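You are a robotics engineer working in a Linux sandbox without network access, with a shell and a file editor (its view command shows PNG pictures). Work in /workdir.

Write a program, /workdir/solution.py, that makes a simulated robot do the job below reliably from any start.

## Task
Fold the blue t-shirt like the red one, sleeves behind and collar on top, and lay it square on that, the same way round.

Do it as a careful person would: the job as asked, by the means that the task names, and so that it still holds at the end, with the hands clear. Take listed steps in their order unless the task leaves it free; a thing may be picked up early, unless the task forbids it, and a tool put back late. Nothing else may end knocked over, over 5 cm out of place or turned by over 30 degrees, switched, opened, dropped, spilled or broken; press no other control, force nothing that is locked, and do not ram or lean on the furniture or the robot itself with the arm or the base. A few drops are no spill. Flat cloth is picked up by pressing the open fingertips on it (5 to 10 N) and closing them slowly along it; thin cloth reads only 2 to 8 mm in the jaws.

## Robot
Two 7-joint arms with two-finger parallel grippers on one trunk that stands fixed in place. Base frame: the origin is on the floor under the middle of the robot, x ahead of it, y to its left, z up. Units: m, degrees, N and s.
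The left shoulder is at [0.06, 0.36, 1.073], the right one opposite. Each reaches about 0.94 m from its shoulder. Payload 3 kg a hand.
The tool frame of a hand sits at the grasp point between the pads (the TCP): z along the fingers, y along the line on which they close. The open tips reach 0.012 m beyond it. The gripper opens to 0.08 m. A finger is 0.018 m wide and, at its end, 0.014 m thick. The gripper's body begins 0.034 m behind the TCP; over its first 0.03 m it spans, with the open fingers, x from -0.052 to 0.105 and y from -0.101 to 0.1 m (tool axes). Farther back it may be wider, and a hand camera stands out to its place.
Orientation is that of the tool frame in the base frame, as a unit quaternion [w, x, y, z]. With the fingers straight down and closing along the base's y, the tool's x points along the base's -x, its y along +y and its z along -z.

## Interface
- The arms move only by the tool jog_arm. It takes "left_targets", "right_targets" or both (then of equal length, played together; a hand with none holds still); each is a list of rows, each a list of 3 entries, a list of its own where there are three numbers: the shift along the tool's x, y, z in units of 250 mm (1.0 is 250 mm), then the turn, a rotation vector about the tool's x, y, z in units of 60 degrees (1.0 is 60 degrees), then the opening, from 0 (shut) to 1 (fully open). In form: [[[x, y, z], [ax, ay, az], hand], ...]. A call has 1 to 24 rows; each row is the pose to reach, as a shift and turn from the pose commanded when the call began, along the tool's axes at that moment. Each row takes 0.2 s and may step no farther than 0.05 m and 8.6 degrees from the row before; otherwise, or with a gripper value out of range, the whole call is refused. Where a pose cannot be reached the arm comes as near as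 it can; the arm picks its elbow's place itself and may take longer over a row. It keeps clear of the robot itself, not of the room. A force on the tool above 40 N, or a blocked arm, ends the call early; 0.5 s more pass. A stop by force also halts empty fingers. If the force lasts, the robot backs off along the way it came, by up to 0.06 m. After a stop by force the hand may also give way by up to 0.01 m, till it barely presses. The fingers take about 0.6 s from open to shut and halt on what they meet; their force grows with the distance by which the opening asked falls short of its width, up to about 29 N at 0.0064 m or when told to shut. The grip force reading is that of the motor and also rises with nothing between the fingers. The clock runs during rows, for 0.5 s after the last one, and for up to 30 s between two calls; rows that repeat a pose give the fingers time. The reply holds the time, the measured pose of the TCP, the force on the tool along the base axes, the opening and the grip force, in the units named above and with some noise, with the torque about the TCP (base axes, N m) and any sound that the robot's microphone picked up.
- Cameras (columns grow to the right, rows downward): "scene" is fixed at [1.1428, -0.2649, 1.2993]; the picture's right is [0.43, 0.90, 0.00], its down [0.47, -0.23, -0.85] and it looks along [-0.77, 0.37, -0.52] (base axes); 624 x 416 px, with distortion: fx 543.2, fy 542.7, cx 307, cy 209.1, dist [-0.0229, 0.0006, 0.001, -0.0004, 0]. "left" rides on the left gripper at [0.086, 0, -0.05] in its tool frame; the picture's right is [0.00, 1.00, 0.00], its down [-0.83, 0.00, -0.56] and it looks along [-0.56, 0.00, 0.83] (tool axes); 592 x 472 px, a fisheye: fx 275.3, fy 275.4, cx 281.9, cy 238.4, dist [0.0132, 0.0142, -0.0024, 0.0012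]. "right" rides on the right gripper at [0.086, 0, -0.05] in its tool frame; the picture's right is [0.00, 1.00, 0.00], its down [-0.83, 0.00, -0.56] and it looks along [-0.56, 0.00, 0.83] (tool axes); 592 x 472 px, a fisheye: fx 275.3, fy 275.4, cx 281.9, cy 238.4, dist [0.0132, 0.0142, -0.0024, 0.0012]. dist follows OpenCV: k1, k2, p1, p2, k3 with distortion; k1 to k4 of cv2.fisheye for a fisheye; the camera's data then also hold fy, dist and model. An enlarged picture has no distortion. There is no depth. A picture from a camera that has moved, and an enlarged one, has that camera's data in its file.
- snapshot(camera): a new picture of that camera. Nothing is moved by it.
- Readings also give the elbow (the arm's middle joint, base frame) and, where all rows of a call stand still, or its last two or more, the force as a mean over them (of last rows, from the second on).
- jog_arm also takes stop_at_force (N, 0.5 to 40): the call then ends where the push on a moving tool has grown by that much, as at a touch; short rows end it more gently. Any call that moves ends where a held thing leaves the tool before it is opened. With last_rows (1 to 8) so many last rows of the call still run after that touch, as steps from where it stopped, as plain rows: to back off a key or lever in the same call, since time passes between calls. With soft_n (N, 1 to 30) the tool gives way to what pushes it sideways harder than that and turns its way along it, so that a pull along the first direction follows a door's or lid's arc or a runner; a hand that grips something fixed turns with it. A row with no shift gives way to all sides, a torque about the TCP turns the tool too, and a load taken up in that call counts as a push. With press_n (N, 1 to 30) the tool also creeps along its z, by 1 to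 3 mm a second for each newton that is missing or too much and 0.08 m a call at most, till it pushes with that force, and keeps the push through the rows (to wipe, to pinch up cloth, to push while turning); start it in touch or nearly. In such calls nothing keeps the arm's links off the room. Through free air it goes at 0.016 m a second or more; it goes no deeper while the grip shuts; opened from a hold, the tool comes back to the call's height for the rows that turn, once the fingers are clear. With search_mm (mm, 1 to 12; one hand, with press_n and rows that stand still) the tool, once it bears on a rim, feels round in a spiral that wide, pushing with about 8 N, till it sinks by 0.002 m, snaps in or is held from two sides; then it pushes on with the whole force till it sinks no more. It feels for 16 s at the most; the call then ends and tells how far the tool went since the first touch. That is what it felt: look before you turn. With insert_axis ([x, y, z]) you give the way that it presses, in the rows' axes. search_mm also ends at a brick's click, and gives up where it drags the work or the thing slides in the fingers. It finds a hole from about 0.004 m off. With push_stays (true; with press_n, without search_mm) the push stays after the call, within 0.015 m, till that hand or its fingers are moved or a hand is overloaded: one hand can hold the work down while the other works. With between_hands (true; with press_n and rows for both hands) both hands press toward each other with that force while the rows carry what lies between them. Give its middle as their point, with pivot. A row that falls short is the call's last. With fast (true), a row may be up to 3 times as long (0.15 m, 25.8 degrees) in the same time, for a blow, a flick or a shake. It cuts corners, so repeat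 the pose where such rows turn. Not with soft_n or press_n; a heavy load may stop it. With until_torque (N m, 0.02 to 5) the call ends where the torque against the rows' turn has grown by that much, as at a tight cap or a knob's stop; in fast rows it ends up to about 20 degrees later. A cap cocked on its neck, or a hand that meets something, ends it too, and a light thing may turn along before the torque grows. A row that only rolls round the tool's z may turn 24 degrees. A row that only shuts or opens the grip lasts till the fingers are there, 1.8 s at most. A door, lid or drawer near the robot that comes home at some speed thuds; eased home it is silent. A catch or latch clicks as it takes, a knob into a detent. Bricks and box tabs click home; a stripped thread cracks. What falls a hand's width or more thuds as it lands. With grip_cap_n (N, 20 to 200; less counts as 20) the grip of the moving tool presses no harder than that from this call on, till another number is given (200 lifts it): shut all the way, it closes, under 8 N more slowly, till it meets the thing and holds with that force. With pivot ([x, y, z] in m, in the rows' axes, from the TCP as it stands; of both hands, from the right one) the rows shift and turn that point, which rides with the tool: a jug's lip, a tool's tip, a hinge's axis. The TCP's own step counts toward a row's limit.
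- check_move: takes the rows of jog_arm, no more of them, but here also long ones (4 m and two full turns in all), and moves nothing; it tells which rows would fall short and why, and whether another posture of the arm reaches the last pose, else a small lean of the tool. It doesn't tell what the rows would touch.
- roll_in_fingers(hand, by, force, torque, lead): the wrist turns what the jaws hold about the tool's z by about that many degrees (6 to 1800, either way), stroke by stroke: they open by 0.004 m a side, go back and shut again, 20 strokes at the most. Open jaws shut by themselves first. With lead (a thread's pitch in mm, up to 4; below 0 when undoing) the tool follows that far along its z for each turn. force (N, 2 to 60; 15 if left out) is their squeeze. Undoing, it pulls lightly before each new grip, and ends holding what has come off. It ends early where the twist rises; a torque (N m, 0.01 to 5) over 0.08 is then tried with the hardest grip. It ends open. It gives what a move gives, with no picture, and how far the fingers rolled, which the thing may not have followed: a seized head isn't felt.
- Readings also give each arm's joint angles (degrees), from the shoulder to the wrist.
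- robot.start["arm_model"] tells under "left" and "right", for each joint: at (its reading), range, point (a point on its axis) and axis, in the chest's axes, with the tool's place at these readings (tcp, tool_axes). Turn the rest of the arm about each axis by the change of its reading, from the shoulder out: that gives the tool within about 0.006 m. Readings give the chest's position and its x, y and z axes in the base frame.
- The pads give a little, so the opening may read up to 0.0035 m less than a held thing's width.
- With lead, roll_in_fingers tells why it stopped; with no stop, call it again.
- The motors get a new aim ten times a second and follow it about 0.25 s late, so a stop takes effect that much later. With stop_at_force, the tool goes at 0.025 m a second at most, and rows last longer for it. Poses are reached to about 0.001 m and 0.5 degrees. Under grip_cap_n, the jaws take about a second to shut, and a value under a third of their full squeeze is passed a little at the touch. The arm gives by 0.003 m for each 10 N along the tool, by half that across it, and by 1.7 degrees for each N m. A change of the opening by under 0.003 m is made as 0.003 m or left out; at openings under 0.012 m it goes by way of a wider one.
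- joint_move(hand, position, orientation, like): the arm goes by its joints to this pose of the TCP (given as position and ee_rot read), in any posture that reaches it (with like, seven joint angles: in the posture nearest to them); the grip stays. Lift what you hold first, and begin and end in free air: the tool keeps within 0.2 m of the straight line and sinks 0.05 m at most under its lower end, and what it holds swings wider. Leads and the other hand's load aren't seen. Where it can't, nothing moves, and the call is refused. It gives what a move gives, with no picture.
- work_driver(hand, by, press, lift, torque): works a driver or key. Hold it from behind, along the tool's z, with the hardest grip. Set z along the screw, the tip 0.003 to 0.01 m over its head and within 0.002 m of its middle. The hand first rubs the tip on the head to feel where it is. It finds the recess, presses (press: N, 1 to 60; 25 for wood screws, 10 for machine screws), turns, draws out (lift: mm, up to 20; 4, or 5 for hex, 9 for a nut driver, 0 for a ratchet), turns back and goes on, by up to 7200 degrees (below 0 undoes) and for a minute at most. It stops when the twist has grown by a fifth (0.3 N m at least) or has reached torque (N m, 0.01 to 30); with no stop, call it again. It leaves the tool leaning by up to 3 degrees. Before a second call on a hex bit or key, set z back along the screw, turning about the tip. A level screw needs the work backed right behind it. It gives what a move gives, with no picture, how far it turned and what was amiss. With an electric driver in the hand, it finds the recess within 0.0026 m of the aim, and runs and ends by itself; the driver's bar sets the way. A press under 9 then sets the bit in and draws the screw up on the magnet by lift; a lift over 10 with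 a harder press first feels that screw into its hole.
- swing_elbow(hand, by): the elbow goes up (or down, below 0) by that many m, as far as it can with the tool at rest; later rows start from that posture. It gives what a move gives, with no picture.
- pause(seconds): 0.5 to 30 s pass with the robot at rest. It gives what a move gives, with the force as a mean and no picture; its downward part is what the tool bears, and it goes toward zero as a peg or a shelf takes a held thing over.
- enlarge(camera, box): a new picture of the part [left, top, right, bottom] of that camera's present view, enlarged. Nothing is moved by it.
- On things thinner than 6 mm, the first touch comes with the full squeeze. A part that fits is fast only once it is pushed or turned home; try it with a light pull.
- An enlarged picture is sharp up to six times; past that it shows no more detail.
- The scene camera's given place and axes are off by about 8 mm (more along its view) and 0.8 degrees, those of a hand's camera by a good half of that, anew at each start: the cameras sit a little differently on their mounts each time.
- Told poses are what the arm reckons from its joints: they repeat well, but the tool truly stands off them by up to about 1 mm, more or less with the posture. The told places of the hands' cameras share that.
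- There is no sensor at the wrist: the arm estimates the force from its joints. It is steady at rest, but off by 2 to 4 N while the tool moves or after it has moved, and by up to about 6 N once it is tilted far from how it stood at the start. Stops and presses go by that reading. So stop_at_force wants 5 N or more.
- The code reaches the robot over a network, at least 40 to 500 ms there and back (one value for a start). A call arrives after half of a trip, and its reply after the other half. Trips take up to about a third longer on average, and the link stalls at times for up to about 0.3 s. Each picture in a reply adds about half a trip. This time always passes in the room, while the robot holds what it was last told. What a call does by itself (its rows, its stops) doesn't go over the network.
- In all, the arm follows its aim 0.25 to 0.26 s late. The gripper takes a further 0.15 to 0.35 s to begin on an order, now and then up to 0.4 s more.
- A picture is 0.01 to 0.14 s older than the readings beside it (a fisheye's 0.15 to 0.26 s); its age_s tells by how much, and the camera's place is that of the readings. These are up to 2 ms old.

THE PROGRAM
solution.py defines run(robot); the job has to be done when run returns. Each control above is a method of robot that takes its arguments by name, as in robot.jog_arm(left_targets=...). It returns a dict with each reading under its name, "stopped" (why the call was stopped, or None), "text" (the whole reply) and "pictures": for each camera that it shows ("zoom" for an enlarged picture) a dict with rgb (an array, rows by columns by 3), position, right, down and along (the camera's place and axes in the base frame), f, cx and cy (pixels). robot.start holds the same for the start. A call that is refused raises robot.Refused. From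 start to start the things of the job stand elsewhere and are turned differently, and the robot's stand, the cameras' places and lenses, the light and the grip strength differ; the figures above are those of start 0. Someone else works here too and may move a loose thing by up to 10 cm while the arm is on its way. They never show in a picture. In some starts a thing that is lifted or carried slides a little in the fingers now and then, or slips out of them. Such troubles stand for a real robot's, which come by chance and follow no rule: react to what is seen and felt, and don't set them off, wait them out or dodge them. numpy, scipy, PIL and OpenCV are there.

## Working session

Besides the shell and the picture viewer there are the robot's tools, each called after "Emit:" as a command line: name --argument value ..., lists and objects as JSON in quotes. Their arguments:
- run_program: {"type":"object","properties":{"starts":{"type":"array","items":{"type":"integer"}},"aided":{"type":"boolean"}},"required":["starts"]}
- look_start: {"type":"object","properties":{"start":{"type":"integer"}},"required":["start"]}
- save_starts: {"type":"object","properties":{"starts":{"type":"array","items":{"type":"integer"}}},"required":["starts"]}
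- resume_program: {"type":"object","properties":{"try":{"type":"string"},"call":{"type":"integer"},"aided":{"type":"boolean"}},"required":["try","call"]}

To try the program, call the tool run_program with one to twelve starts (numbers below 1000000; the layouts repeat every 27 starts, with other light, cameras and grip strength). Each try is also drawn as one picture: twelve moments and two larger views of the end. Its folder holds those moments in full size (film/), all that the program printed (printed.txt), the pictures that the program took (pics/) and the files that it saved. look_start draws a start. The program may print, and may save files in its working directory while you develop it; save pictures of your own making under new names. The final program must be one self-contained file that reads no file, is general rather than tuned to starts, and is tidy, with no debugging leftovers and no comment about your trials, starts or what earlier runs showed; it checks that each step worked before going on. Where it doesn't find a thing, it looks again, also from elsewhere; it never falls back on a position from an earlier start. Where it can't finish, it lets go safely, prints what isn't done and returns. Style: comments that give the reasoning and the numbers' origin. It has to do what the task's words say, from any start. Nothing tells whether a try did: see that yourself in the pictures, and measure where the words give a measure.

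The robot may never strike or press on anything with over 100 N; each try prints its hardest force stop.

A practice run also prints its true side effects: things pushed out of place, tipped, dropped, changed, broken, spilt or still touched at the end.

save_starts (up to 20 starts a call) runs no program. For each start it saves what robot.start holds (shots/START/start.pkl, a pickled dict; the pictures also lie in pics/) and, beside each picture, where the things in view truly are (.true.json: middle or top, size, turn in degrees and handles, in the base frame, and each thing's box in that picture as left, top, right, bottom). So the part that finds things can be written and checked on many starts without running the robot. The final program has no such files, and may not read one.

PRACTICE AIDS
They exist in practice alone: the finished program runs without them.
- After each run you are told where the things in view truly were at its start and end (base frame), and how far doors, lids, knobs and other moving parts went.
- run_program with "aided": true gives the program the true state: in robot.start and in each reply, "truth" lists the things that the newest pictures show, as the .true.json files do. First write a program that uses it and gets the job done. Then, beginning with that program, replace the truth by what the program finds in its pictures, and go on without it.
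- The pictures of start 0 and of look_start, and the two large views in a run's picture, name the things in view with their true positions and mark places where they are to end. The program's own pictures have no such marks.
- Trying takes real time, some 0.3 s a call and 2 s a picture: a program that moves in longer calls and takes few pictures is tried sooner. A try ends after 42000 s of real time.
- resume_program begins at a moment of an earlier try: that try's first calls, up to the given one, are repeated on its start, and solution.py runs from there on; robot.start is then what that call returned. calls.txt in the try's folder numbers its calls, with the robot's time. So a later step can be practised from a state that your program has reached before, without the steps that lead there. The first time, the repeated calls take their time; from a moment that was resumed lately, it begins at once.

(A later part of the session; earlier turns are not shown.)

```bash
cd /workdir && cat src/d_plan.py
```

```text
# ---------------------------------------------------------------- planning

# A stroke lays held cloth down. Its rows: how far the hands are from their last place, along the way
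# in which the cloth is to lie; the TCP's height; how far the finger tips are tilted that way.
# Spreading: the hem hangs beyond the table's edge and the body is drawn up over it, or else the
# hem is set down first and the rest is drawn out of it.
SPREAD_OVER_EDGE = [(-0.25, 0.40, 0), (-0.26, 0.18, 0), (-0.24, 0.14, 0), (-0.13, 0.09, 15), (0, 0.07, 25),
                    (0, 0.047, 25)]
SPREAD_ON_TOP = [(-0.28, 0.40, 0), (-0.28, 0.24, 0), (-0.25, 0.20, 0), (-0.13, 0.10, 15), (0, 0.07, 25),
                 (0, 0.047, 25)]
# Halving: collar and hem hang 0.22 below the hands, touch down together, and the hands go back by as much.
HALVE = [(0.24, 0.29, 30), (0.235, 0.222, 30), (0.075, 0.087, 25), (0, 0.027, 25)]
# Stacking: the far sleeve touches down, the hands lay the far side out to the pile's far edge, then
# turn back over it. Going a little past that edge makes up for the cloth that the bend takes up.
STACK = [(0.038, 0.37, 0), (0.038, 0.335, 0), (0.128, 0.25, 0), (0.188, 0.19, 0), (0.158, 0.155, 10),
         (0.068, 0.075, 30), (0, 0.024, 30)]
HALF_HOLD = 0.137      # for halving, the hands are this far from the centre line: 0.02 within the seams
SIDE_HOLD = 0.094      # for stacking, this far: half the pile's width
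END_HOLDS = 0.018, 0.183   # and this far from the fold: both ends of that line, which reaches 0.205
CHAIR = 0.22           # a chair's back may rise this far over the table
FEASIBLE = 3.0         # the cost above which a pose is taken to be out of reach

LEANS, TILTS = (a.ravel() for a in np.meshgrid([-28, -21, -14, -7, 0, 5, 10, 14], np.arange(-50, 51, 5)))
WRISTS = {h: orient(0, LEANS, SIGN[h] * TILTS) for h in HANDS}


class Planner:
    """Chooses where on the table each stage is done, and the hands' poses for it."""

    def __init__(self, table, pile):
        self.table, self.pile = table, pile

    def postures(self, hand, p, yaw, lean, tilt, pinch):
        """The 25 cheapest ways for a hand to be at p: costs, poses and balls."""
        pick = np.flatnonzero(TILTS == 0) if pinch else np.arange(len(TILTS))    # both tips must press
        rots = Rotation.from_euler('z', yaw, degrees=True).as_matrix() @ WRISTS[hand][pick]
        hull = p + (HULL[np.arange(len(HULL)) % 4 > 0] if pinch else HULL) @ rots.transpose(0, 2, 1)
        ground = np.where(self.pile.outside(hull) < 0.02, self.pile.top + 0.004, self.table.top)
        lift = np.maximum(ground + 0.002 - hull[..., 2], 0).max(1)
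        places = p + lift[:, None] * UP * (not pinch)
        stretch, balls = arm_shape(hand, places, rots[:, :, 2])
        low = hull[..., 2] < self.table.top + CHAIR
        cost = (np.hypot(LEANS[pick] - lean, TILTS[pick] - tilt) / 80 + lift / (0.002 if pinch else 0.06)
                + strain(hand, p, yaw, stretch) + 200 * (low * self.table.past_far_side(hull).clip(0)).max(1))
        best = np.argsort(cost)[:25]
        poses = [Pose(places[i], yaw, LEANS[pick[i]], SIGN[hand] * TILTS[pick[i]], 0.0) for i in best]
        return cost[best], poses, balls[best]

    def pair(self, ends, z, tilt=0.0, pinch=False):
        """Cost and poses for the hands at two points (left, right), facing each other.

        So turned, their jaws close across the line between them and their cameras are outside.
        """
        yaw, span = bearing(ends[0] - ends[1]), np.linalg.norm(ends[0] - ends[1])
        lean = 10 if span < 0.2 else 0        # leaning apart gives the wrists room
        (cl, pl, bl), (cr, pr, br) = (self.postures(h, at(end, z), yaw + 90 + 90 * SIGN[h], lean, tilt, pinch)
                                      for h, end in zip(HANDS, ends))
        gaps = np.linalg.norm(bl[:, None, :, None] - br[None, :, None], axis=-1) - BALL_RADII - BALL_RADII[:, None]
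        gap = gaps.min((2, 3))
        cost = cl[:, None] + cr + 50 * np.maximum(0.04 - gap, 0) + 250 * np.maximum(0.02 - gap, 0)
        i, j = np.unravel_index(cost.argmin(), cost.shape)
        return cost[i, j], {'left': pl[i], 'right': pr[j]}

    def stroke(self, rows, ends, way, floor):
        """Worst cost and stations of a stroke that ends with the hands at two points."""
        sense = np.sign(way @ unit(bearing(ends[0] - ends[1]) - 90))
        pairs = [self.pair(ends + offset * way, floor + height, sense * tilt) for offset, height, tilt in rows]
        costs = [cost for cost, _ in pairs]
        return (max(costs) + costs[-1]) / 2, [station for _, station in pairs]

    def carry(self, start, goal, z):
        """Stations that take a held line from two points to two others, level and at its length."""
        angles = [wrap(bearing(e[0] - e[1]), 90) for e in (start, goal)]
        span = np.linalg.norm(goal[0] - goal[1])
        stations = []
        for f in np.linspace(0, 1, 3 + int(abs(angles[1] - angles[0]) / 25))[:-1]:
            half = unit(angles[0] + f * (angles[1] - angles[0])) * span / 2
            stations.append(self.pair((1 - f) * start.mean(0) + f * goal.mean(0) + [half, -half], z)[1])
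        return stations

    def spreading(self, frame, span):
        over_edge = (self.table.outside(frame.world([(-0.235, 0.16), (-0.235, -0.16)])) > 0).all()
        return self.stroke(SPREAD_OVER_EDGE if over_edge else SPREAD_ON_TOP,
                           frame.world([(0, span / 2), (0, -span / 2)]), unit(frame.angle), self.table.top)

    def halving(self, frame):
        ends = frame.world([(0.005, HALF_HOLD + 0.002), (0.005, -HALF_HOLD - 0.002)])
        return self.stroke(HALVE, ends, unit(frame.angle), self.table.top)

    def pinching(self, ends, layers=1):
        return self.pair(ends, self.table.top + TIP + layers * LAYER, pinch=True)

    def stacking(self, side, order, length=0.229):
        # Let go, the held edge comes to lie 0.017 beyond the hands.
        along = (END_HOLDS + np.array([-0.0015, 0.0015]) - length / 2 + 0.007)[::order]
        ends = self.pile.frame.world([(a, side * (SIDE_HOLD - 0.017)) for a in along])
        return self.stroke(STACK, ends, -side * unit(self.pile.frame.angle + 90), self.pile.top)

    def stacking_costs(self):
        """For each choice of the held side (+1: the shirt's left in its frame) and of the hands' order."""
        return {(side, order): self.stacking(side, order)[0] for side in (1, -1) for order in (1, -1)}

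    def slid(self, shift):
        return self.pile._replace(frame=self.pile.frame.moved(0, shift))

    def pile_shift(self):
        """How far to its left the pile has to be slid for both hands to reach it; mostly not at all."""
        for shift in sorted(0.02 * np.arange(-16, 17), key=abs):
            pile = self.slid(shift)
            if (min(Planner(self.table, pile).stacking_costs().values()) < (1.2 if shift else FEASIBLE)
                    and self.table.outside(pile.frame.origin) < (-0.12 if shift else 0)):
                return shift + 0.02 * np.sign(shift)
        return 0.0

    def pushing(self, shift, slant):
        """Hand and poses (clear of the pile, then at the end) to slide it sideways with the open fingers.

        The tips stand either side of the pile's middle, so it can't turn; the slant keeps the
        gripper's body off a shirt that lies on top.
        """
        way, frame = np.sign(shift), self.pile.frame
        touch, along = -way * (self.pile.half[1] + TIP), 0.02 * np.sign(frame.local(np.zeros(2))[0])
        places = [at(frame.world((along, touch + y)), self.table.top + 0.035) for y in (-0.025 * way, shift)]
        ways = []
        for hand, flip in product(HANDS, (1, -1)):
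            yaw, lean = frame.angle + 90 * way * flip, slant * flip
            cost = max(strain(hand, p, yaw, arm_shape(hand, p, orient(yaw, lean)[:, 2])[0])
                       + abs(wrap(yaw - easy_yaw(hand, p))) / 300 for p in places)
            ways.append((cost, hand, [Pose(p, yaw, lean, 0, 1.0) for p in places]))
        return min(ways, key=lambda way: way[0])[1:]

    def side_hold(self, frame, stacking_costs):
        """The cheapest way to take the doubled shirt and stack it: cost, side, order, the two points."""
        ways = []
        for (side, order), cost in stacking_costs.items():
            if cost < min(stacking_costs.values()) + 1.5:
                ends = frame.world([(a, side * SIDE_HOLD) for a in END_HOLDS[::order]])
                ways.append((cost + self.pinching(ends, 2)[0], side, order, ends))
        return min(ways, key=lambda way: way[0])

    def search(self, rough, exact):
        """The best frame on the table: all are weighed roughly, the most promising exactly."""
        grid = [np.arange(-h, h, 0.015) for h in self.table.half]
        origins = self.table.frame.world(np.stack(np.meshgrid(*grid), -1).reshape(-1, 2))
        angles = [a for a in wrap(self.table.frame.angle + np.arange(0, 360, 7.5)) if abs(a) < 95]
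        costs = np.array([rough(lambda points, a=a: origins[:, None] + Frame(0, a).world(points)) for a in angles])
        lying, reaching = costs[:, 0], costs[:, 1]
        found = []
        for n in np.argsort(lying + reaching, axis=None)[:400]:
            i, j = np.unravel_index(n, lying.shape)
            frame = Frame(origins[j], angles[i])
            found.append((lying[i, j] + exact(frame), frame))
        return min(found, key=lambda f: f[0])

    def hindrance(self, points, off_table, on_pile, shift=0.0):
        """Cost of cloth at these points, by the metre that it lies off the table or in the pile's way."""
        swept = self.slid(shift / 2)._replace(half=self.pile.half + (0, abs(shift) / 2))
        return (off_table * np.maximum(self.table.outside(points, corner=0.08) + 0.015, 0).max(1)
                + on_pile * np.maximum(0.02 - swept.outside(points), 0).max(1))

    def far_off(self, ends, easy):
        """Rough cost of the hands' (left, right) distance from their shoulders."""
        reach = np.linalg.norm(ends - [SHOULDER[h][:2] for h in HANDS], axis=-1)
        return (8 * np.maximum(reach - easy, 0) + 8 * np.maximum(0.38 - reach, 0)).sum(1)

    def in_the_room(self, points):
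        """Cost of hands that leave the table, except towards the robot: other furniture may be there."""
        out = self.table.outside(points)
        away = self.table.outside(1.1 * points) > out
        return (30 * np.maximum(out - 0.02, 0) * away + 30 * np.maximum(0.27 - points[..., 0], 0)).max(1)

    def place_to_spread(self):
        """Where the line between the sleeves' tips is to come down."""
        def rough(world):
            over = self.table.outside(world([(-0.235, 0.16), (-0.235, -0.16)]))
            lying = (self.hindrance(world(patch(-0.15, 0, 0.16)), 60, 60)
                     + self.hindrance(world(patch(-0.06, 0.01, 0.235)), 5, 10)
                     + self.hindrance(world(patch(-0.3, -0.15, 0.16)), 0, 10)
                     + 0.5 * (over.min(1) < 0) + 3 * np.ptp(np.maximum(over, -0.08), axis=1)
                     + 10 * np.maximum(over.max(1) - 0.05, 0)
                     + self.in_the_room(world(patch(-0.27, 0, 0.22))))
            return lying, (self.far_off(world([(0, 0.22), (0, -0.22)]), 0.8)
                           + self.far_off(world([(-0.27, 0.22), (-0.27, -0.22)]), 0.8)
                           + 2 * self.far_off(world([(-0.1, HALF_HOLD), (-0.1, -HALF_HOLD)]), 0.76))

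        def exact(frame):
            # The shirt comes to rest within about 0.02 of its place, and must be in reach there.
            return self.spreading(frame, 0.445)[0] + max(
                self.pinching(frame.world([(-0.09, s + HALF_HOLD), (-0.09, s - HALF_HOLD)]))[0]
                for s in (0.012, -0.012))
        return self.search(rough, exact)

    def place_to_halve(self):
        """Where the middle of the fold is to come down."""
        shift = self.pile_shift()
        stacking_costs = Planner(self.table, self.slid(shift)).stacking_costs()

        def rough(world):
            # What lies between the lines to lift it by must be flat; sides and sleeves matter less.
            lying = (self.hindrance(world(patch(0, 0.23, 0.11)), 60, 60, shift)
                     + self.hindrance(world(patch(0, 0.22, 0.16)), 10, 25, shift)
                     + self.hindrance(world(patch(0.04, 0.25, 0.2)), 3, 10, shift))
            holds = [self.far_off(world([(a, side * SIDE_HOLD) for a in END_HOLDS[::order]]), 0.73) + cost
                     for (side, order), cost in stacking_costs.items()]
            return lying, self.far_off(world([(0.24, HALF_HOLD), (0.24, -HALF_HOLD)]), 0.8) + np.min(holds, 0)

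        def exact(frame):
            return (self.halving(frame)[0] + self.side_hold(frame.moved(0.01), stacking_costs)[0]
                    + abs(wrap(frame.angle - self.pile.frame.angle)) / 300)
        return self.search(rough, exact)


def bare_spot(table, things, hands=HANDS):
    """A place on the table, in easy reach, well clear of its edges and of the things."""
    grid = np.stack(np.meshgrid(*[np.arange(-h, h, 0.02) for h in table.half]), -1).reshape(-1, 2)
    xy = table.frame.world(grid)
    room = np.min([-table.outside(xy, 0.08), -table.past_far_side(xy) - 0.1]
                  + [np.linalg.norm(xy - t, axis=1) - 0.13 for t in things], 0)
    reach = np.min([np.linalg.norm(xy - SHOULDER[h][:2], axis=1) for h in hands], 0)
    return xy[np.argmax(np.minimum(room, 0.15) - np.maximum(np.abs(reach - 0.55) - 0.17, 0) - 0.01 * reach)]


def patch(back, front, half_width):
    """Points on the outline of a stretch of the shirt, no more than 0.06 apart."""
    return [(a, y) for a in np.linspace(back, front, 5) for y in np.linspace(-half_width, half_width, 9)
            if a in (back, front) or abs(y) == half_width]
```

```bash
cd /workdir && cat src/e_steps.py
```

```text
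# ---------------------------------------------------------------- the job

HELD = 0.001           # empty jaws read 0, a single layer about 0.002
ATTEMPTS = 3
PRESS = 8              # N on the finger tips while they gather cloth


def shifted(station, offset=0.0, grip=None):
    return {h: q._replace(p=q.p + offset, grip=q.grip if grip is None else grip) for h, q in station.items()}


class Folder:
    def __init__(self, robot):
        self.arms = Arms(robot)
        self.level = None          # the table's height as far as it is known
        self.planner = None
        self.places = None         # where to spread and where to halve
        self.shirt = None          # where the shirt was last seen or put
        self.lay = None            # (frame, front up?) of its last lay, to tell its sleeves apart
        self.pinched = []          # spots on the shirt where a spreading was begun
        self.alarmed = False       # whether the last look before a pinch found the shirt moved
        self.home = None           # where the pile belongs, while it is slid aside

    # ------------------------------------------------------------ free moves and looks

    def rest(self, hand):
        """A place beside the work, near the hand's own shoulder."""
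        return Pose(at(SHOULDER[hand][:2] + 0.37 * unit(35 * SIGN[hand]), self.level + 0.36), 0, 0, 0, 1.0)

    def travel(self, goal):
        """Empty hands go to their poses by way of a height that clears all that lies on the table."""
        arms, clear = self.arms, self.level + CHAIR
        for attempt in range(2):
            rise, near = {}, {}
            for h, q in goal.items():
                now = arms.pose(h)
                rise[h] = now._replace(p=at(now.p, max(now.p[2], clear)))
                # Two hands finish turning while they are still well apart.
                apart = 0.05 * at(unit(bearing(q.p - goal[OTHER[h]].p)), 0) if len(goal) == 2 else 0
                low = q.p[2] < clear
                near[h] = q._replace(p=at(q.p, max(q.p[2], clear)) + low * apart)
            try:
                arms.move([rise, near], step=0.08, turn=18, resumes=1)
                if any(q.p[2] < clear for q in goal.values()):
                    arms.move([goal], step=0.02, resumes=1)    # slowly enough for a harmless force stop
                return
            except Failed:
                if attempt == 1:
                    raise
                self.part_arms()

    def part_arms(self):
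        """Take both arms back to their sides, elbows up."""
        for hand in sorted(HANDS, key=lambda h: -self.arms.position(h)[2]):
            now = self.arms.pose(hand)
            self.arms.move([{hand: now._replace(p=at(now.p, max(now.p[2], self.level + CHAIR)))},
                            {hand: self.rest(hand)}], step=0.08, turn=18, slack=np.inf)
            self.arms.raise_elbows([hand])

    def viewpoint(self, hand, xy, height):
        """Cost and pose for a hand's camera to be over a spot, or as nearly as the arm allows."""
        ways = []
        now, inward = self.arms.pose(hand), SHOULDER[hand][:2] - xy
        for yaw in bearing(-inward) + np.arange(0, 360, 45):
            for back in np.arange(0, 0.3, 0.03):
                # Leaning back by 18 degrees, the camera sees as far before the fingers as behind itself.
                eye = at(xy + back * unit(bearing(inward)), self.level + height)
                lean = np.clip(-18 + np.degrees(np.arctan2((xy - eye[:2]) @ unit(yaw), height)), -35, 15)
                rot = orient(yaw, lean)
                p = eye - rot @ CAMERA
                cost = strain(hand, p, yaw, arm_shape(hand, p, rot[:, 2])[0] + 0.01) + back / 0.1
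                ways.append((cost + abs(wrap(yaw - now.yaw)) / 300 + abs(wrap(yaw - bearing(-inward))) / 300,
                             Pose(p, yaw, lean, 0, 1.0)))
        return min(ways, key=lambda way: way[0])

    def look(self, xy, height=0.42):
        """A picture from above a spot, by the hand that gets there best; the other stands aside."""
        views = {h: self.viewpoint(h, xy, height) for h in HANDS}
        hand = min(HANDS, key=lambda h: views[h][0] + np.linalg.norm(xy - SHOULDER[h][:2]))
        self.travel({hand: views[hand][1], OTHER[hand]: self.rest(OTHER[hand])})
        self.arms.pause(0.5)                  # pictures are a quarter of a second old
        return self.arms.picture(hand)

    def search(self, colour, name, near=None):
        """Find a thing by its colour: from where the hands are, then from higher up on either side."""
        arms = self.arms
        heights = np.arange(0.6, 0.92, 0.01) if self.level is None else self.level + np.arange(-0.03, 0.09, 0.01)
        for side in (None, 0.0, -0.3, 0.3):
            if side is not None:
                high = {h: Pose(np.array([0.45, side + 0.22 * SIGN[h], 1.25]), 0, -15, 0, 1.0) for h in HANDS}
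                arms.move([high], step=0.08, turn=18, slack=np.inf)
            place = locate([arms.picture(c) for c in ('scene',) + HANDS], colour, heights, near)
            if place is not None:
                return place
        raise Failed(f'the {name} shirt was not found')

    def press(self, hands, force, gap):
        """Let the finger tips creep down over a gap, about 3 mm a row, till they bear on something.

        The force reads up to 4 N wrong, so what it reads in the air is taken as zero.
        Returns the push to ask for.
        """
        arms = self.arms
        zero = {h: np.clip(arms.reply[h + '_force'][2], -3, 4) for h in hands}
        push = float(force + np.mean(list(zero.values())))
        for call in range(12):
            before = {h: arms.position(h)[2] for h in hands}
            arms.stay({h: [arms.grip[h]] * (4 if call else 2 + int(gap / 0.003)) for h in hands}, press_n=push)
            if all(arms.reply[h + '_force'][2] > (zero[h] + push) / 2 and before[h] - arms.position(h)[2] < 0.003
                   for h in hands):
                return push
        raise Failed('the fingers met nothing')

    def feel(self, spot, height):
        """The true height of a surface whose height is known to about 0.02."""
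        hand = min(HANDS, key=lambda h: np.linalg.norm(spot - SHOULDER[h][:2]))
        over = Pose(at(spot, height + TIP + 0.03), bearing(spot - SHOULDER[hand][:2]), 0, 0, 0.5)
        self.travel({hand: over, OTHER[hand]: self.rest(OTHER[hand])})
        self.press([hand], 6, 0.03)
        return self.arms.position(hand)[2] - TIP

    def calibrate(self, spot):
        """Pinching a cuff wants 3 mm: find the cameras' mounting errors, turning both hands every way."""
        arms, pics = self.arms, {h: [] for h in HANDS}
        middle = np.array([0.5, np.clip(spot[1], -0.15, 0.15), self.level + 0.22])
        for yaw, lean, ahead in ((-60, -5, 0), (-60, -50, -0.06), (0, -20, 0.1), (60, -50, -0.06), (60, -5, 0)):
            arms.move([{h: Pose(middle + (ahead, 0.22 * SIGN[h], 0), yaw - 20 * SIGN[h], lean, 0, 1.0)
                        for h in HANDS}], step=0.08, turn=18, slack=np.inf)
            arms.pause(0.5)
            for hand in HANDS:
                pics[hand].append(arms.picture(hand))
        arms.mounts = {h: mount_error(pics[h]) for h in HANDS}
        print('mounts', [(m[:3] * 1000).round(1).tolist() + np.degrees(m[3:]).round(2).tolist() for m in arms.mounts.values()])

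    def survey(self):
        """Find shirt, table and pile, feel their heights and share out the table."""
        arms = self.arms
        heap = self.search(is_blue, 'blue')
        self.level, self.shirt = heap[2] - 0.012, heap[:2]     # a heap's outline is about so high
        red = self.search(is_red, 'red', heap)
        things = np.array([heap[:2], red[:2]])
        self.calibrate(things.mean(0))
        apart = 0.2 * unit(wrap(2 * bearing(red - heap), 180) / 2)
        self.travel({h: self.viewpoint(h, things.mean(0) + SIGN[h] * apart, 0.52)[1] for h in HANDS})
        pics = [arms.picture(h) for h in HANDS]
        self.level = self.feel(bare_spot(find_table(pics, self.level, things), things), self.level)
        table = find_table(pics, self.level, things)

        pile = find_pile(self.look(red[:2], 0.36), red, red[2] + 0.015)
        self.planner = Planner(table, pile._replace(top=self.feel(pile.frame.origin, pile.top)))
        self.share_table()

    def share_table(self):
        self.places = self.planner.place_to_spread()[1], self.planner.place_to_halve()[1]

    def look_at_pile(self):
        """Someone may have moved the pile: measure it again, and if so share out the table anew."""
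        before = self.planner.pile
        pic = self.look(before.frame.origin, 0.36)
        pile = track_pile([pic], before)
        if pile is not before:
            pic = self.look(pile.frame.origin, 0.36)
        with suppress(Failed):                # the blue shirt may cover a part of it
            pile = find_pile(pic, pile.frame.origin, pile.top)
        self.planner.pile = pile
        if np.linalg.norm(pile.frame.origin - before.frame.origin) > 0.025:
            self.share_table()

    def slide_pile(self, shift, slant):
        """Push the pile to its left (or right, below zero); it slides as a whole, with about 1 N."""
        arms, planner = self.arms, self.planner
        hand, (start, end) = planner.pushing(shift, slant)
        self.travel({hand: start, OTHER[hand]: self.rest(OTHER[hand])})
        arms.move([{hand: end}], step=0.015, slack=np.inf)
        now, way = arms.pose(hand), at(unit(bearing(end.p - start.p)), 0)
        planner.pile = planner.slid(np.sign(shift) * max(abs(shift) - (end.p - now.p) @ way, 0))
        arms.move([{hand: now._replace(p=now.p - 0.025 * way)}], slack=np.inf)

    def return_pile(self):
        """Put the pile back where it stood, if it was slid aside."""
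        if self.home is None:
            return
        for _ in range(3):
            self.look_at_pile()
            shift = self.planner.pile.frame.local(self.home)[1]
            if abs(shift) < 0.015:
                self.home = None
                return self.share_table()
            self.slide_pile(shift, 28)
        raise Failed('the pile did not go back to its place')

    # ------------------------------------------------------------ taking and leaving cloth

    def take(self, station, opening, outline=None, radius=0.2, least=HELD):
        """Pinch up lying cloth with one hand or both; 'least' is the width of a good hold.

        From just above, the cameras make sure that the shirt still has its outline.
        """
        arms, hands = self.arms, list(station)
        hover = shifted(station, 0.08 * UP, opening)
        self.travel(hover if len(hands) == 2 else {**hover, OTHER[hands[0]]: self.rest(OTHER[hands[0]])})
        arms.raise_elbows(hands)
        # Folds that stand tall seem to move with the viewpoint, so a second alarm in a row isn't believed.
        self.alarmed = outline is not None and not self.alarmed and not all(
            lies_as_before(arms.picture(h), outline, self.level + LAYER, station[h].p[:2], radius) for h in hands)
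        if self.alarmed:
            raise Moved('the shirt has been moved')
        for attempt in range(3):
            arms.move([shifted({h: station[h] for h in hands}, 0.007 * UP, opening)], step=0.03, slack=0.008)
            push = self.press(hands, PRESS + attempt, 0.007)
            arms.stay({h: [opening / 2, 0] for h in hands}, press_n=push)
            hands = [h for h in hands if arms.width(h) < (least if attempt < 2 else HELD)]
            if not hands:
                return
            arms.stay({h: [opening] for h in hands})
            arms.move([shifted({h: station[h] for h in hands}, 0.025 * UP, opening)])
        raise Failed('the fingers got no cloth')

    def check_hold(self, hands=HANDS):
        for hand in hands:
            if self.arms.width(hand) < HELD:
                raise Failed(f'the {hand} hand has lost the shirt')

    def release(self, opening):
        """Open, draw the fingers straight back out of the cloth, and rise."""
        arms = self.arms
        arms.stay({h: [opening] for h in HANDS})
        out = {h: arms.pose(h)._replace(p=arms.position(h) - 0.05 * arms.rotation(h)[:, 2]) for h in HANDS}
        up = {h: q._replace(p=q.p + at(0.02 * unit(bearing(q.p - out[OTHER[h]].p)), 0.07)) for h, q in out.items()}
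        arms.move([out, up], slack=np.inf)

    def carry_and_lay(self, stations):
        """Take the line that the hands hold up and over to a stroke's first station."""
        arms = self.arms
        ends, goal = (np.array([s[h].p[:2] for h in HANDS]) for s in ({h: arms.pose(h) for h in HANDS}, stations[0]))
        height = stations[0]['left'].p[2]
        lift = self.planner.pair(ends, self.level + 0.12)[1]
        arms.move([lift, *self.planner.carry(ends, goal, height + 0.01), stations[0]], ease=True)
        self.check_hold()

    def put_down(self):
        """After a mishap: set down whatever is held on a free part of the table, and clear the hands."""
        arms, planner = self.arms, self.planner
        if self.level is None:                # nothing has been approached yet
            return
        now = {h: arms.pose(h) for h in HANDS if arms.grip[h] == 0 and arms.width(h) >= HELD}
        if now and max(q.p[2] for q in now.values()) > self.level + 0.14:
            # One hand is enough for that; the shirt is left trailing from the corner that it holds.
            middle = self.places[1].world((0.11, 0))
            hand = min(now, key=lambda h: np.linalg.norm(middle - SHOULDER[h][:2]))
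            arms.stay({OTHER[hand]: [1]})
            self.travel({OTHER[hand]: self.rest(OTHER[hand])})
            arms.raise_elbows()
            taken = [planner.pile.frame.origin] + [self.home] * (self.home is not None)
            self.shirt, self.lay = bare_spot(planner.table, taken, [hand]), None
            inward = unit(bearing(SHOULDER[hand][:2] - self.shirt))
            for p in (at(self.shirt - 0.07 * inward, self.level + 0.52), at(self.shirt + 0.12 * inward, self.level + 0.06)):
                pose = planner.postures(hand, p, easy_yaw(hand, p), 0, 0, False)[1][0]
                arms.move([{hand: pose}], ease=True, slack=np.inf)
        arms.stay({h: [max(arms.grip[h], 0.5)] for h in HANDS})
        self.part_arms()

    # ------------------------------------------------------------ 1. spreading

    def find_shirt(self):
        """The outline of the shirt, however it lies."""
        for attempt in range(3):
            view = TopView(self.look(self.shirt, 0.48 if self.pinched else 0.36),
                           Frame(self.shirt, 0), self.level + LAYER, 0.4)
            if view.area(is_blue(view.rgb)) < 0.01:
                self.shirt = self.search(is_blue, 'blue')[:2]
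                continue
            outline = shirt_shape(view)[1]
            seen_from, self.shirt = self.shirt, outline.mean(0)
            if np.linalg.norm(self.shirt - seen_from) < 0.05 or attempt == 2:
                return outline
        raise Failed('the blue shirt was not found')

    def take_cuff(self):
        """Pinch the corner that is most like a sleeve's tip; returns the hand that has it."""
        planner, pile = self.planner, self.planner.pile
        outline = self.find_shirt()
        # No deeper into a corner than 0.011: other folds may lie over the sleeve.
        spots = [(misfit, at(spot, self.level + LAYER), inward) for misfit, tip, inward in find_corners(outline)
                 if pile.outside(spot := tip + 0.011 * unit(inward)) > 0.02 and planner.table.outside(spot, 0.08) < -0.01]
        # On the pile the fingers must keep away from the edges, or they take the red shirt along.
        on_pile = pile.outside(self.shirt) < -0.03
        spots += [(10 - 20 * on_pile, at(self.shirt, pile.top + 0.05), pile.frame.angle)]
        ways = []
        for misfit, spot, inward in spots:
            again = sum(np.linalg.norm(spot - before) < 0.015 for before in self.pinched)
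            for hand in HANDS:
                # The shirt comes to lie front up if each hand has the sleeve of its own side.
                if self.lay:
                    wrong = (SIGN[hand] * self.lay[0].local(spot)[1] > 0) != self.lay[1]
                else:
                    wrong = hand == 'right'
                for turn in (0, 20, -20, 40, -40, 180):
                    cost, poses, _ = planner.postures(hand, spot + TIP * UP, inward + turn, 0, 0, True)
                    if cost[0] < 1.5:
                        ways.append((misfit + cost[0] + 2 * wrong + abs(turn) / 90 + 1.5 * again, hand, poses[0], spot))
        if not ways:
            raise Failed('no corner of the shirt is in reach')
        _, hand, pose, spot = min(ways, key=lambda way: way[0])
        self.pinched.append(spot)
        self.take({hand: pose}, 0.6, outline if spot[2] < pile.top else None, 0.05)
        return hand

    def hang(self, holder):
        """Hold the shirt up, its lowest corner 0.18 over the table; returns the point that it hangs from."""
        arms = self.arms
        now = arms.pose(holder)
        hook = Pose(np.array([0.49, 0.1 * SIGN[holder], self.level + 0.69]), -57 * SIGN[holder], 0, 0, 0.0)
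        straight_up = now._replace(p=at(now.p, max(now.p[2], self.level + 0.3)),
                                   yaw=now.yaw + wrap(hook.yaw - now.yaw) / 3)
        arms.move([{holder: straight_up}, {holder: hook}], ease=True)
        self.check_hold([holder])
        return arms.position(holder)

    def side_pose(self, tip, heading, distance):
        """A level hand, its camera below, that points at a tip from some distance."""
        return Pose(tip - at(distance * unit(heading), 0), heading, 88, 0, 1.0)

    def look_at_tips(self, taker, hook):
        """The lowest tip of the hanging shirt and, if it hangs by a sleeve, the other sleeve's tip (or None)."""
        pics = []
        for heading in (92, 80, 104, 116):    # from rest, 80 first would bring the wrist too near the shoulder
            pose = self.side_pose(hook - 0.48 * UP, -SIGN[taker] * heading, 0.31)
            self.arms.move([{taker: pose}], step=0.07, turn=16, slack=0.06)
            pics.append(self.arms.picture(taker))
        tips = hanging_tips(pics, hook)
        print('tips', [((t - hook).round(3).tolist(), np.linalg.norm(t - hook).round(3).item()) for t in tips])
        # From a sleeve's tip it is 0.5 to the far corner of the hem, which hangs plumb; the other sleeve stands off.
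        far = sorted((t for t in tips if np.linalg.norm(t - hook) > SPAN - 0.025),
                     key=lambda t: np.linalg.norm((t - hook)[:2]))
        return (far[0], far[1]) if len(far) > 1 else (tips[0] if tips else None, None)

    def turn_holder(self, holder, by):
        """Turn the hanging shirt, which follows to within 5 degrees; returns how far the wrist allowed."""
        now = self.arms.pose(holder)
        twist = wrap(now.yaw - easy_yaw(holder, now.p))
        by = np.clip(wrap(twist + by), 10 - WRIST_RANGE, WRIST_RANGE - 10) - twist
        self.arms.move([{holder: now._replace(yaw=now.yaw + by)}], ease=True)
        return by

    def take_hanging_tip(self, holder, hook):
        """The free hand takes the other sleeve's tip, or else the lowest; returns whether it has the sleeve."""
        arms, taker, s = self.arms, OTHER[holder], SIGN[holder]
        turns = [40, -85, -45]                # the gap between sleeve and hem shows from few sides only
        misses = 0
        while misses < 3:
            lowest, sleeve = self.look_at_tips(taker, hook)
            if sleeve is None and turns and (lowest is None or np.linalg.norm(lowest - hook) > SPAN):
                self.turn_holder(holder, s * turns.pop(0))
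                continue
            if lowest is None:
                break
            tip = lowest
            if sleeve is not None:
                # Turned towards the taker, the sleeve is met before the hem.
                by = self.turn_holder(holder, -50 * s - bearing(sleeve - hook))
                tip = hook + Rotation.from_euler('z', by, degrees=True).apply(sleeve - hook)
            before, on = (self.side_pose(tip + 0.02 * UP, 100 * s, d) for d in (0.12, -0.011))
            arms.move([{taker: before}])
            arms.move([{taker: on}], step=0.03, slack=0.01)
            arms.stay({taker: [0]})
            if arms.width(taker) >= HELD:
                return sleeve is not None
            misses += 1
            arms.stay({taker: [1]})
            arms.move([{taker: before}])
        raise Failed('no tip of the hanging shirt was caught')

    def swing_level(self, goal, span):
        """The taut, upright line between the hands swings level about its middle."""
        start = {h: self.arms.pose(h) for h in HANDS}
        swing = []
        for f in (0.25, 0.5, 0.75):
            places = {h: (1 - f) * start[h].p + f * goal[h].p for h in HANDS}
            half = places['left'] - places['right']
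            half *= (span - 0.015) / 2 / np.linalg.norm(half)
            swing.append({h: Pose(sum(places.values()) / 2 + SIGN[h] * half, a.yaw + f * wrap(b.yaw - a.yaw),
                                  a.lean + f * (b.lean - a.lean), a.roll + f * (b.roll - a.roll), 0.0)
                          for h, a, b in ((h, start[h], goal[h]) for h in HANDS)})
        self.arms.move(swing + [goal], ease=True)
        self.check_hold()

    def spread(self):
        """From a heap to the shirt lying front up."""
        arms = self.arms
        holder = self.take_cuff()
        for hand_overs in range(4):
            by_sleeves = self.take_hanging_tip(holder, self.hang(holder))
            # The shirt's weight keeps it taut between the hands, so their distance is the span to keep.
            span = np.linalg.norm(arms.position('left') - arms.position('right')) - 0.012
            if by_sleeves or hand_overs == 3:
                break
            # Hung by its lowest tip in turn, the shirt soon hangs by a sleeve.
            ends = np.array([[0.48, span / 2 - 0.02], [0.48, 0.02 - span / 2]])
            self.swing_level(self.planner.pair(ends, self.level + 0.6)[1], span)
            arms.stay({holder: [1]})
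            arms.move([{holder: self.rest(holder)}], step=0.07, turn=16)
            arms.pause(1.5)                   # it swings
            holder = OTHER[holder]
        frame = self.places[0]
        stations = self.planner.spreading(frame, span)[1]
        self.swing_level(stations[0], span)
        arms.move(stations[1:], slack=0.03)
        self.check_hold()
        self.release(0.5)
        self.shirt, self.lay = frame.world((-0.1, 0)), (frame.moved(-0.1), True)

    # ------------------------------------------------------------ 2. halving

    def halve(self):
        """From the spread shirt to the doubled one."""
        planner, guess = self.planner, self.lay[0]
        self.look_at_pile()
        frame, outline = measure_spread(self.look(guess.origin), guess, planner.table)
        cost, station = planner.pinching(frame.world([(0, HALF_HOLD), (0, -HALF_HOLD)]))
        if cost > FEASIBLE:
            raise Failed('the middle of the spread shirt is out of reach')
        self.take(station, 0.42, outline)
        frame = self.places[1]
        stations = planner.halving(frame)[1]
        self.carry_and_lay(stations)
        self.arms.pause(1)
        self.arms.move(stations[1:], step=0.03)
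        self.release(0.3)
        self.shirt, self.lay = frame.world((0.11, 0)), (frame.moved(0.11), True)

    # ------------------------------------------------------------ 3. stacking

    def stack(self):
        """From the doubled shirt to the parcel on the pile."""
        arms, planner, guess = self.arms, self.planner, self.lay[0]
        self.look_at_pile()
        try:
            frame, length, outline = measure_halved(self.look(guess.origin), guess, planner.table)
        except FaceDown:
            self.lay = guess, False
            raise
        if shift := planner.pile_shift():
            if self.home is None:
                self.home = planner.pile.frame.origin
            self.slide_pile(shift, 0)
            self.look_at_pile()
        _, side, order, ends = planner.side_hold(frame, planner.stacking_costs())
        cost, station = planner.pinching(ends, 2)
        if cost > FEASIBLE:
            raise Failed('the side of the doubled shirt is out of reach')
        # Both halves have to be in the jaws: together they read 0.0045 and more.
        self.take(station, 0.65, outline, least=0.0042)
        self.carry_and_lay(planner.stacking(side, order, length)[1])
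        planner.pile = track_pile([arms.picture(h) for h in HANDS], planner.pile)
        stations = planner.stacking(side, order, length)[1]
        arms.move(stations[:4], step=0.03)
        arms.move(stations[4:], step=0.03)
        self.release(0.35)
        self.shirt, self.lay = planner.pile.frame.origin, None

    def check(self):
        self.shirt = self.planner.pile.frame.origin
        if measure_parcel(self.look(self.shirt), self.planner.pile) > 1:
            raise Failed('the parcel is not neat')


def run(robot):
    folder = Folder(robot)
    steps = [folder.survey, folder.spread, folder.halve, folder.stack, folder.return_pile, folder.check]
    stage = 0
    for _ in range(ATTEMPTS):
        try:
            while stage < len(steps):
                steps[stage]()
                stage += 1
            print('The blue shirt lies folded on the red one.')
            return
        except (Failed, ValueError, IndexError) as trouble:    # the last two: a picture that makes no sense
            print(f'Mishap in the step "{steps[stage].__name__}": {trouble}.')
            # However the shirt lies now, spreading it again makes a clean beginning.
            stage = stage if isinstance(trouble, Moved) else min(stage, 1)
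            with suppress(Failed, robot.Refused):
                folder.put_down()
                if stage == 1:
                    folder.return_pile()
    print('Not done: the blue shirt does not lie neatly folded on the red one.')
```

```bash
cd /workdir && cat src/c_arms.py; cat wrap.py; cat sm.sh lg.sh; cat t18.py t19.py
```

```text
# ---------------------------------------------------------------- the arms

# A hand points down, its camera looking towards 'yaw'. 'lean' swings the finger tips towards
# that heading, about the line on which the jaws close; 'roll' swings them to its left.
Pose = namedtuple('Pose', 'p yaw lean roll grip')
DOWN = np.diag([-1.0, 1.0, -1.0])
CAMERA = np.array([0.086, 0.0, -0.05])
# Finger tips and the lower corners of the gripper's body and camera, in the tool's axes.
HULL = np.array([[x, s * y, z] for s in (1, -1) for x, y, z in
                 ((0, 0.03, TIP), (-0.035, 0.1, -0.036), (0.035, 0.1, -0.036), (0.105, 0.03, -0.034))])
LONGEST, SHORTEST = 0.695, 0.30        # shoulder to wrist: the elbow's range, with a little to spare
WRIST_RANGE = 150                      # the last joint turns 166 degrees either way


def orient(yaw, lean=0.0, roll=0.0):
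    angles = np.stack(np.broadcast_arrays(yaw, roll, -np.asarray(lean)), -1)
    return Rotation.from_euler('ZXY', angles, degrees=True).as_matrix() @ DOWN


def easy_yaw(hand, p):
    """The heading at which the last joint stands in the middle of its range."""
    return bearing(p[:2] - SHOULDER[hand][:2]) - 45 * SIGN[hand]


def arm_shape(hand, p, fingers):
    """The arm's stretch, and centres of balls that cover it, for directions of the fingers."""
    last = p - 0.207 * fingers                # lengths from robot.start['arm_model']
    out = last - SHOULDER[hand]
    out = out - (out * fingers).sum(-1, keepdims=True) * fingers
    wrist = last - 0.088 * out / np.linalg.norm(out, axis=-1, keepdims=True)
    back = SHOULDER[hand] + 0.25 * UP - wrist          # the elbow is carried high
    back /= np.linalg.norm(back, axis=-1, keepdims=True)
    balls = [p - 0.08 * fingers, last, wrist, wrist + 0.12 * back, wrist + 0.26 * back,
             np.broadcast_to(SHOULDER[hand], wrist.shape)]
    return np.linalg.norm(wrist - SHOULDER[hand], axis=-1), np.stack(balls, -2)


BALL_RADII = np.array([0.057, 0.058, 0.06, 0.08, 0.07, 0.11])


def strain(hand, p, yaw, stretch):
    """Cost of a posture: nothing in comfort, 2 and more for a pose that won't be reached."""
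    twist = np.abs(wrap(yaw - easy_yaw(hand, p)))
    return (200 * np.maximum(stretch - LONGEST, 0) + 50 * np.maximum(SHORTEST - stretch, 0)
            + np.maximum(twist - WRIST_RANGE + 10, 0) / 6)


class Arms:
    """Moves in the base frame, each made as one call so that cloth is carried smoothly."""

    def __init__(self, robot):
        self.robot, self.reply = robot, robot.start
        self.grip = {h: min(1.0, self.width(h) / 0.08) for h in HANDS}
        self.mounts = {h: np.zeros(6) for h in HANDS}

    def position(self, hand):
        return np.array(self.reply[hand + '_position'])

    def rotation(self, hand):
        w, x, y, z = self.reply[hand + '_ee_rot']
        return Rotation.from_quat([x, y, z, w]).as_matrix()

    def width(self, hand):
        return self.reply[hand + '_width']

    def pose(self, hand):
        yaw, roll, pitch = Rotation.from_matrix(self.rotation(hand) @ DOWN).as_euler('ZXY', degrees=True)
        return Pose(self.position(hand), yaw, -pitch, roll, self.grip[hand])

    def picture(self, camera):
        pic = dict(self.robot.snapshot(camera=camera)['pictures'][camera])
        if camera in HANDS:
            pic['tool'] = self.position(camera), self.rotation(camera), self.width(camera)
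            return remounted(pic, self.mounts[camera])
        return pic

    def pause(self, seconds):
        self.reply = self.robot.pause(seconds=seconds)

    def raise_elbows(self, hands=HANDS):
        """Left to themselves the elbows sink inwards, into each other's way."""
        for hand in hands:
            self.reply = self.robot.swing_elbow(hand=hand, by=0.15)

    def play(self, rows, **options):
        """One jog_arm call; rows holds for each hand a list of (position, rotation, grip)."""
        for hand, path in rows.items():
            p0, rot0 = self.position(hand), self.rotation(hand)
            options[hand + '_targets'] = [
                [((p - p0) @ rot0 / 0.25).tolist(),
                 (Rotation.from_matrix(rot0.T @ rot).as_rotvec(degrees=True) / 60).tolist(), float(grip)]
                for p, rot, grip in path]
            self.grip[hand] = path[-1][2]
        try:
            self.reply = self.robot.jog_arm(**options)
        except self.robot.Refused as refusal:
            raise Failed(f'a move was refused: {refusal}')

    def stay(self, grips, **options):
        """Rows that keep the pose and work the jaws: a list of openings for each hand."""
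        self.play({h: [(self.position(h), self.rotation(h), g) for g in gs] for h, gs in grips.items()},
                  **options)

    def move(self, stations, step=0.045, turn=7.0, ease=False, slack=0.02, resumes=2):
        """Go through stations ({hand: Pose}; the same hands in each) at about a step a row."""
        hands = list(stations[0])
        tracks = {}
        for h in hands:
            poses = [self.pose(h)] + [s[h] for s in stations]
            # Headings are taken within the wrist's range, so that it never turns the wrong way round.
            tracks[h] = np.array([[*q.p, wrap(q.yaw, easy_yaw(h, q.p)), q.lean, q.roll, q.grip] for q in poses])
        legs = np.max([np.linalg.norm(np.diff(t[:, k:k + 3], axis=0), axis=1) / size
                       for t in tracks.values() for k, size in ((0, step), (3, turn))], 0)
        marks = np.r_[0, np.cumsum(legs + 1e-3)]
        ramp = 6 if ease else 1
        pace = np.convolve(np.ones(min(int(np.ceil(marks[-1])), 25 - ramp)), np.ones(ramp))
        times = np.cumsum(pace) / pace.sum() * marks[-1]
        rows, fast = {}, False
        for h, track in tracks.items():
            t = np.array([np.interp(np.r_[0, times], marks, column) for column in track.T]).T
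            rots = orient(t[:, 3], t[:, 4], t[:, 5])
            turns = Rotation.from_matrix(rots[:-1].transpose(0, 2, 1) @ rots[1:]).magnitude()
            fast |= np.linalg.norm(np.diff(t[:, :3], axis=0), axis=1).max() > 0.049 or turns.max() > 0.148
            grips = track[np.clip(np.searchsorted(marks, times - 1e-9), 1, len(marks) - 1), 6]
            rows[h] = list(zip(t[1:, :3], rots[1:], grips))
        self.play(rows, **({'fast': True} if fast else {}))
        misses = np.array([[np.linalg.norm(self.position(h) - p)
                            + 0.1 * Rotation.from_matrix(rot.T @ self.rotation(h)).magnitude()
                            for p, rot, _ in rows[h]] for h in hands]).max(0)
        if misses[-1] <= slack:
            return
        if self.reply['stopped'] and 'force' in self.reply['stopped'] or not resumes:
            raise Failed(f'a move fell short by {misses[-1]:.3f} ({self.reply["stopped"] or "out of reach"})')
        # A row that falls short ends the call, even if only an elbow was in the way.
        self.raise_elbows(hands)
        done = min(np.searchsorted(marks, times[misses.argmin()] + 0.5), len(stations)) - 1
        self.move(stations[done:], step, turn, ease, slack, resumes - 1)
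"""dev wrapper: logs calls and truth"""
import sys, os, time, traceback, pickle, glob, types, numpy as np
class Spy:
    def __init__(s, robot): s._r=robot; s.start=robot.start; s.Refused=robot.Refused; s.t0=time.time(); s.n=0; s.log=[]
    def __getattr__(s,name):
        f=getattr(s._r,name)
        def call(**kw):
            r=f(**kw); s.n+=1
            st=[x.name for x in traceback.extract_stack()[:-1] if x.filename=='fold'][1:]
            st='>'.join(x for x in st if x[0]!='<' and x not in('play',))
            if name=='check_move': return r
            if name=='snapshot':
                t=[t for t in r.get('truth',[]) if 'blue' in t['name']]
                fn=sorted(glob.glob('pics/*.png'))[-1]
                print(f'   {s.n} {fn} {st}',*( [t[0]['own_corners'],t[0]['neck'],t[0]['lies_open'],t[0]['top_z']] if t else []))
                s.log.append((fn,st,{k:v for k,v in r.items() if k!='pictures'}))
                pickle.dump(s.log,open('snaps.pkl','wb'))
            else:
                n=len(kw.get('left_targets') or kw.get('right_targets') or [])
                extra=[l for l in r['text'].split('\n') if ':' not in l or 'short' in l]
                print(f"{s.n} [{time.time()-s.t0:.0f}] t={r['t']} {st} n{n}{'F' if kw.get('fast') else ''}",*[f"{h[0]}{np.round(r[h+'_position'],3).tolist()} F{r[h+'_force'][2]} w{r[h+'_width']} e{np.round(r[h+'_elbow'],2).tolist()}" for h in ('left','right')],('!! '+str(r['stopped'])) if r['stopped'] else '',*['!! '+e for e in extra if e.strip()])
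            return r
        return call
def main(robot, source, hook=None):
    sys.stdout=open('log.txt','w',buffering=1)
    open('fold_used.py','w').write(source)
    F=types.ModuleType('fold'); sys.modules['fold']=F
    try:
        exec(compile(source,'fold','exec'),F.__dict__)
        k=int(os.getcwd().split('start')[-1].split('_')[0]); init=F.Folder.__init__
        def keep(self,r): init(self,r); F.me=self
        F.Folder.__init__=keep
        spy=Spy(robot)
        if not (hook and hook(F,spy,k)): F.run(spy)
    except Exception: print(traceback.format_exc())
    try: pickle.dump({a:b for a,b in F.me.__dict__.items() if a not in('arms','survey_pics')},open('state.pkl','wb'))
    except Exception as e: print(e)
    sys.stdout=sys.__stdout__
#!/bin/bash
for d in runs/$1_*; do echo "== ${d#runs/} $(grep '^[0-9]* \[' $d/log.txt | tail -1 | cut -d' ' -f1-3)"; grep -v "pics/" $d/log.txt | grep -v "^[0-9]* \[" | cut -c1-250; grep '!!' $d/log.txt | sed 's/ l\[.*w[0-9.]* e\[[^]]*\]//' | cut -c1-300; done
#!/bin/bash
# lg.sh run start [from] [to]
sed -n "${3:-1},${4:-999}p" runs/$1_start$2*/log.txt | sed 's/ e\[[^]]*\]//g; s/spread>//; s/take_other_cuff/toc/; s/look_at_tips/lat/; s/>picture//; s/>move//; s/, /,/g' | cut -c1-${W:-220}
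import dev,pickle,sys,numpy as np,time
F=dev.F; sys.modules['fold']=F
s=pickle.load(open('runs/021_start142/state.pkl','rb')); T,pl=s['planner'].table,s['planner'].pile
print(T,pl)
for ahead in (0,-0.07):
  for sh in (0.16,0.2,0.24,0.28,0.32,0.36):
    p=pl._replace(frame=pl.frame.moved(ahead,-sh)); P=F.Planner(T,p); sc=P.stacking_costs()
    c2,f2=P.place_to_halve(); c,side,order,e=P.side_hold(f2,sc)
    print(ahead,sh,p.frame.origin.round(2),np.round(list(sc.values()),1),f'halve {c2:.2f} {f2.origin.round(2)} {f2.angle:.0f} stroke {P.halving(f2)[0]:.2f} pinch {P.pinching(e,2)[0]:.2f} {side} {order}')
import dev,pickle,sys,numpy as np
F=dev.F; sys.modules['fold']=F
from kin import Arm
d=pickle.load(open('shots/7/start.pkl','rb')); A={h:Arm(d['arm_model'][h]) for h in F.HANDS}
s=pickle.load(open('runs/021_start169/state.pkl','rb')); T,pl=s['planner'].table,s['planner'].pile
for ahead,sh in ((0,0.22),(0,0.24),(-0.04,0.2),(-0.055,0.2),(-0.05,0.22)):
    Q=F.Planner(T,pl._replace(frame=pl.frame.moved(ahead,-sh))); print(ahead,sh,np.round(list(Q.stacking_costs().values()),2))
    for slant in (30,38,45):
        out=[]
        for a,o in ((ahead-0.02,-sh-0.02),(-0.02,0)):
            p=F.at(pl.frame.world((a,o-0.106)),T.top+0.017); yaw=pl.frame.angle-90; R=F.orient(yaw,-slant)
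            q,e,an,_=A['left'].go(A['left'].at,p,R)
            out.append(f'{F.arm_shape("left",p,R[:,2])[0]:.3f} e{e:.3f} {np.degrees(q).round()}')
        print('   ',slant,*out)
print(np.degrees(A['left'].lim).T)
```

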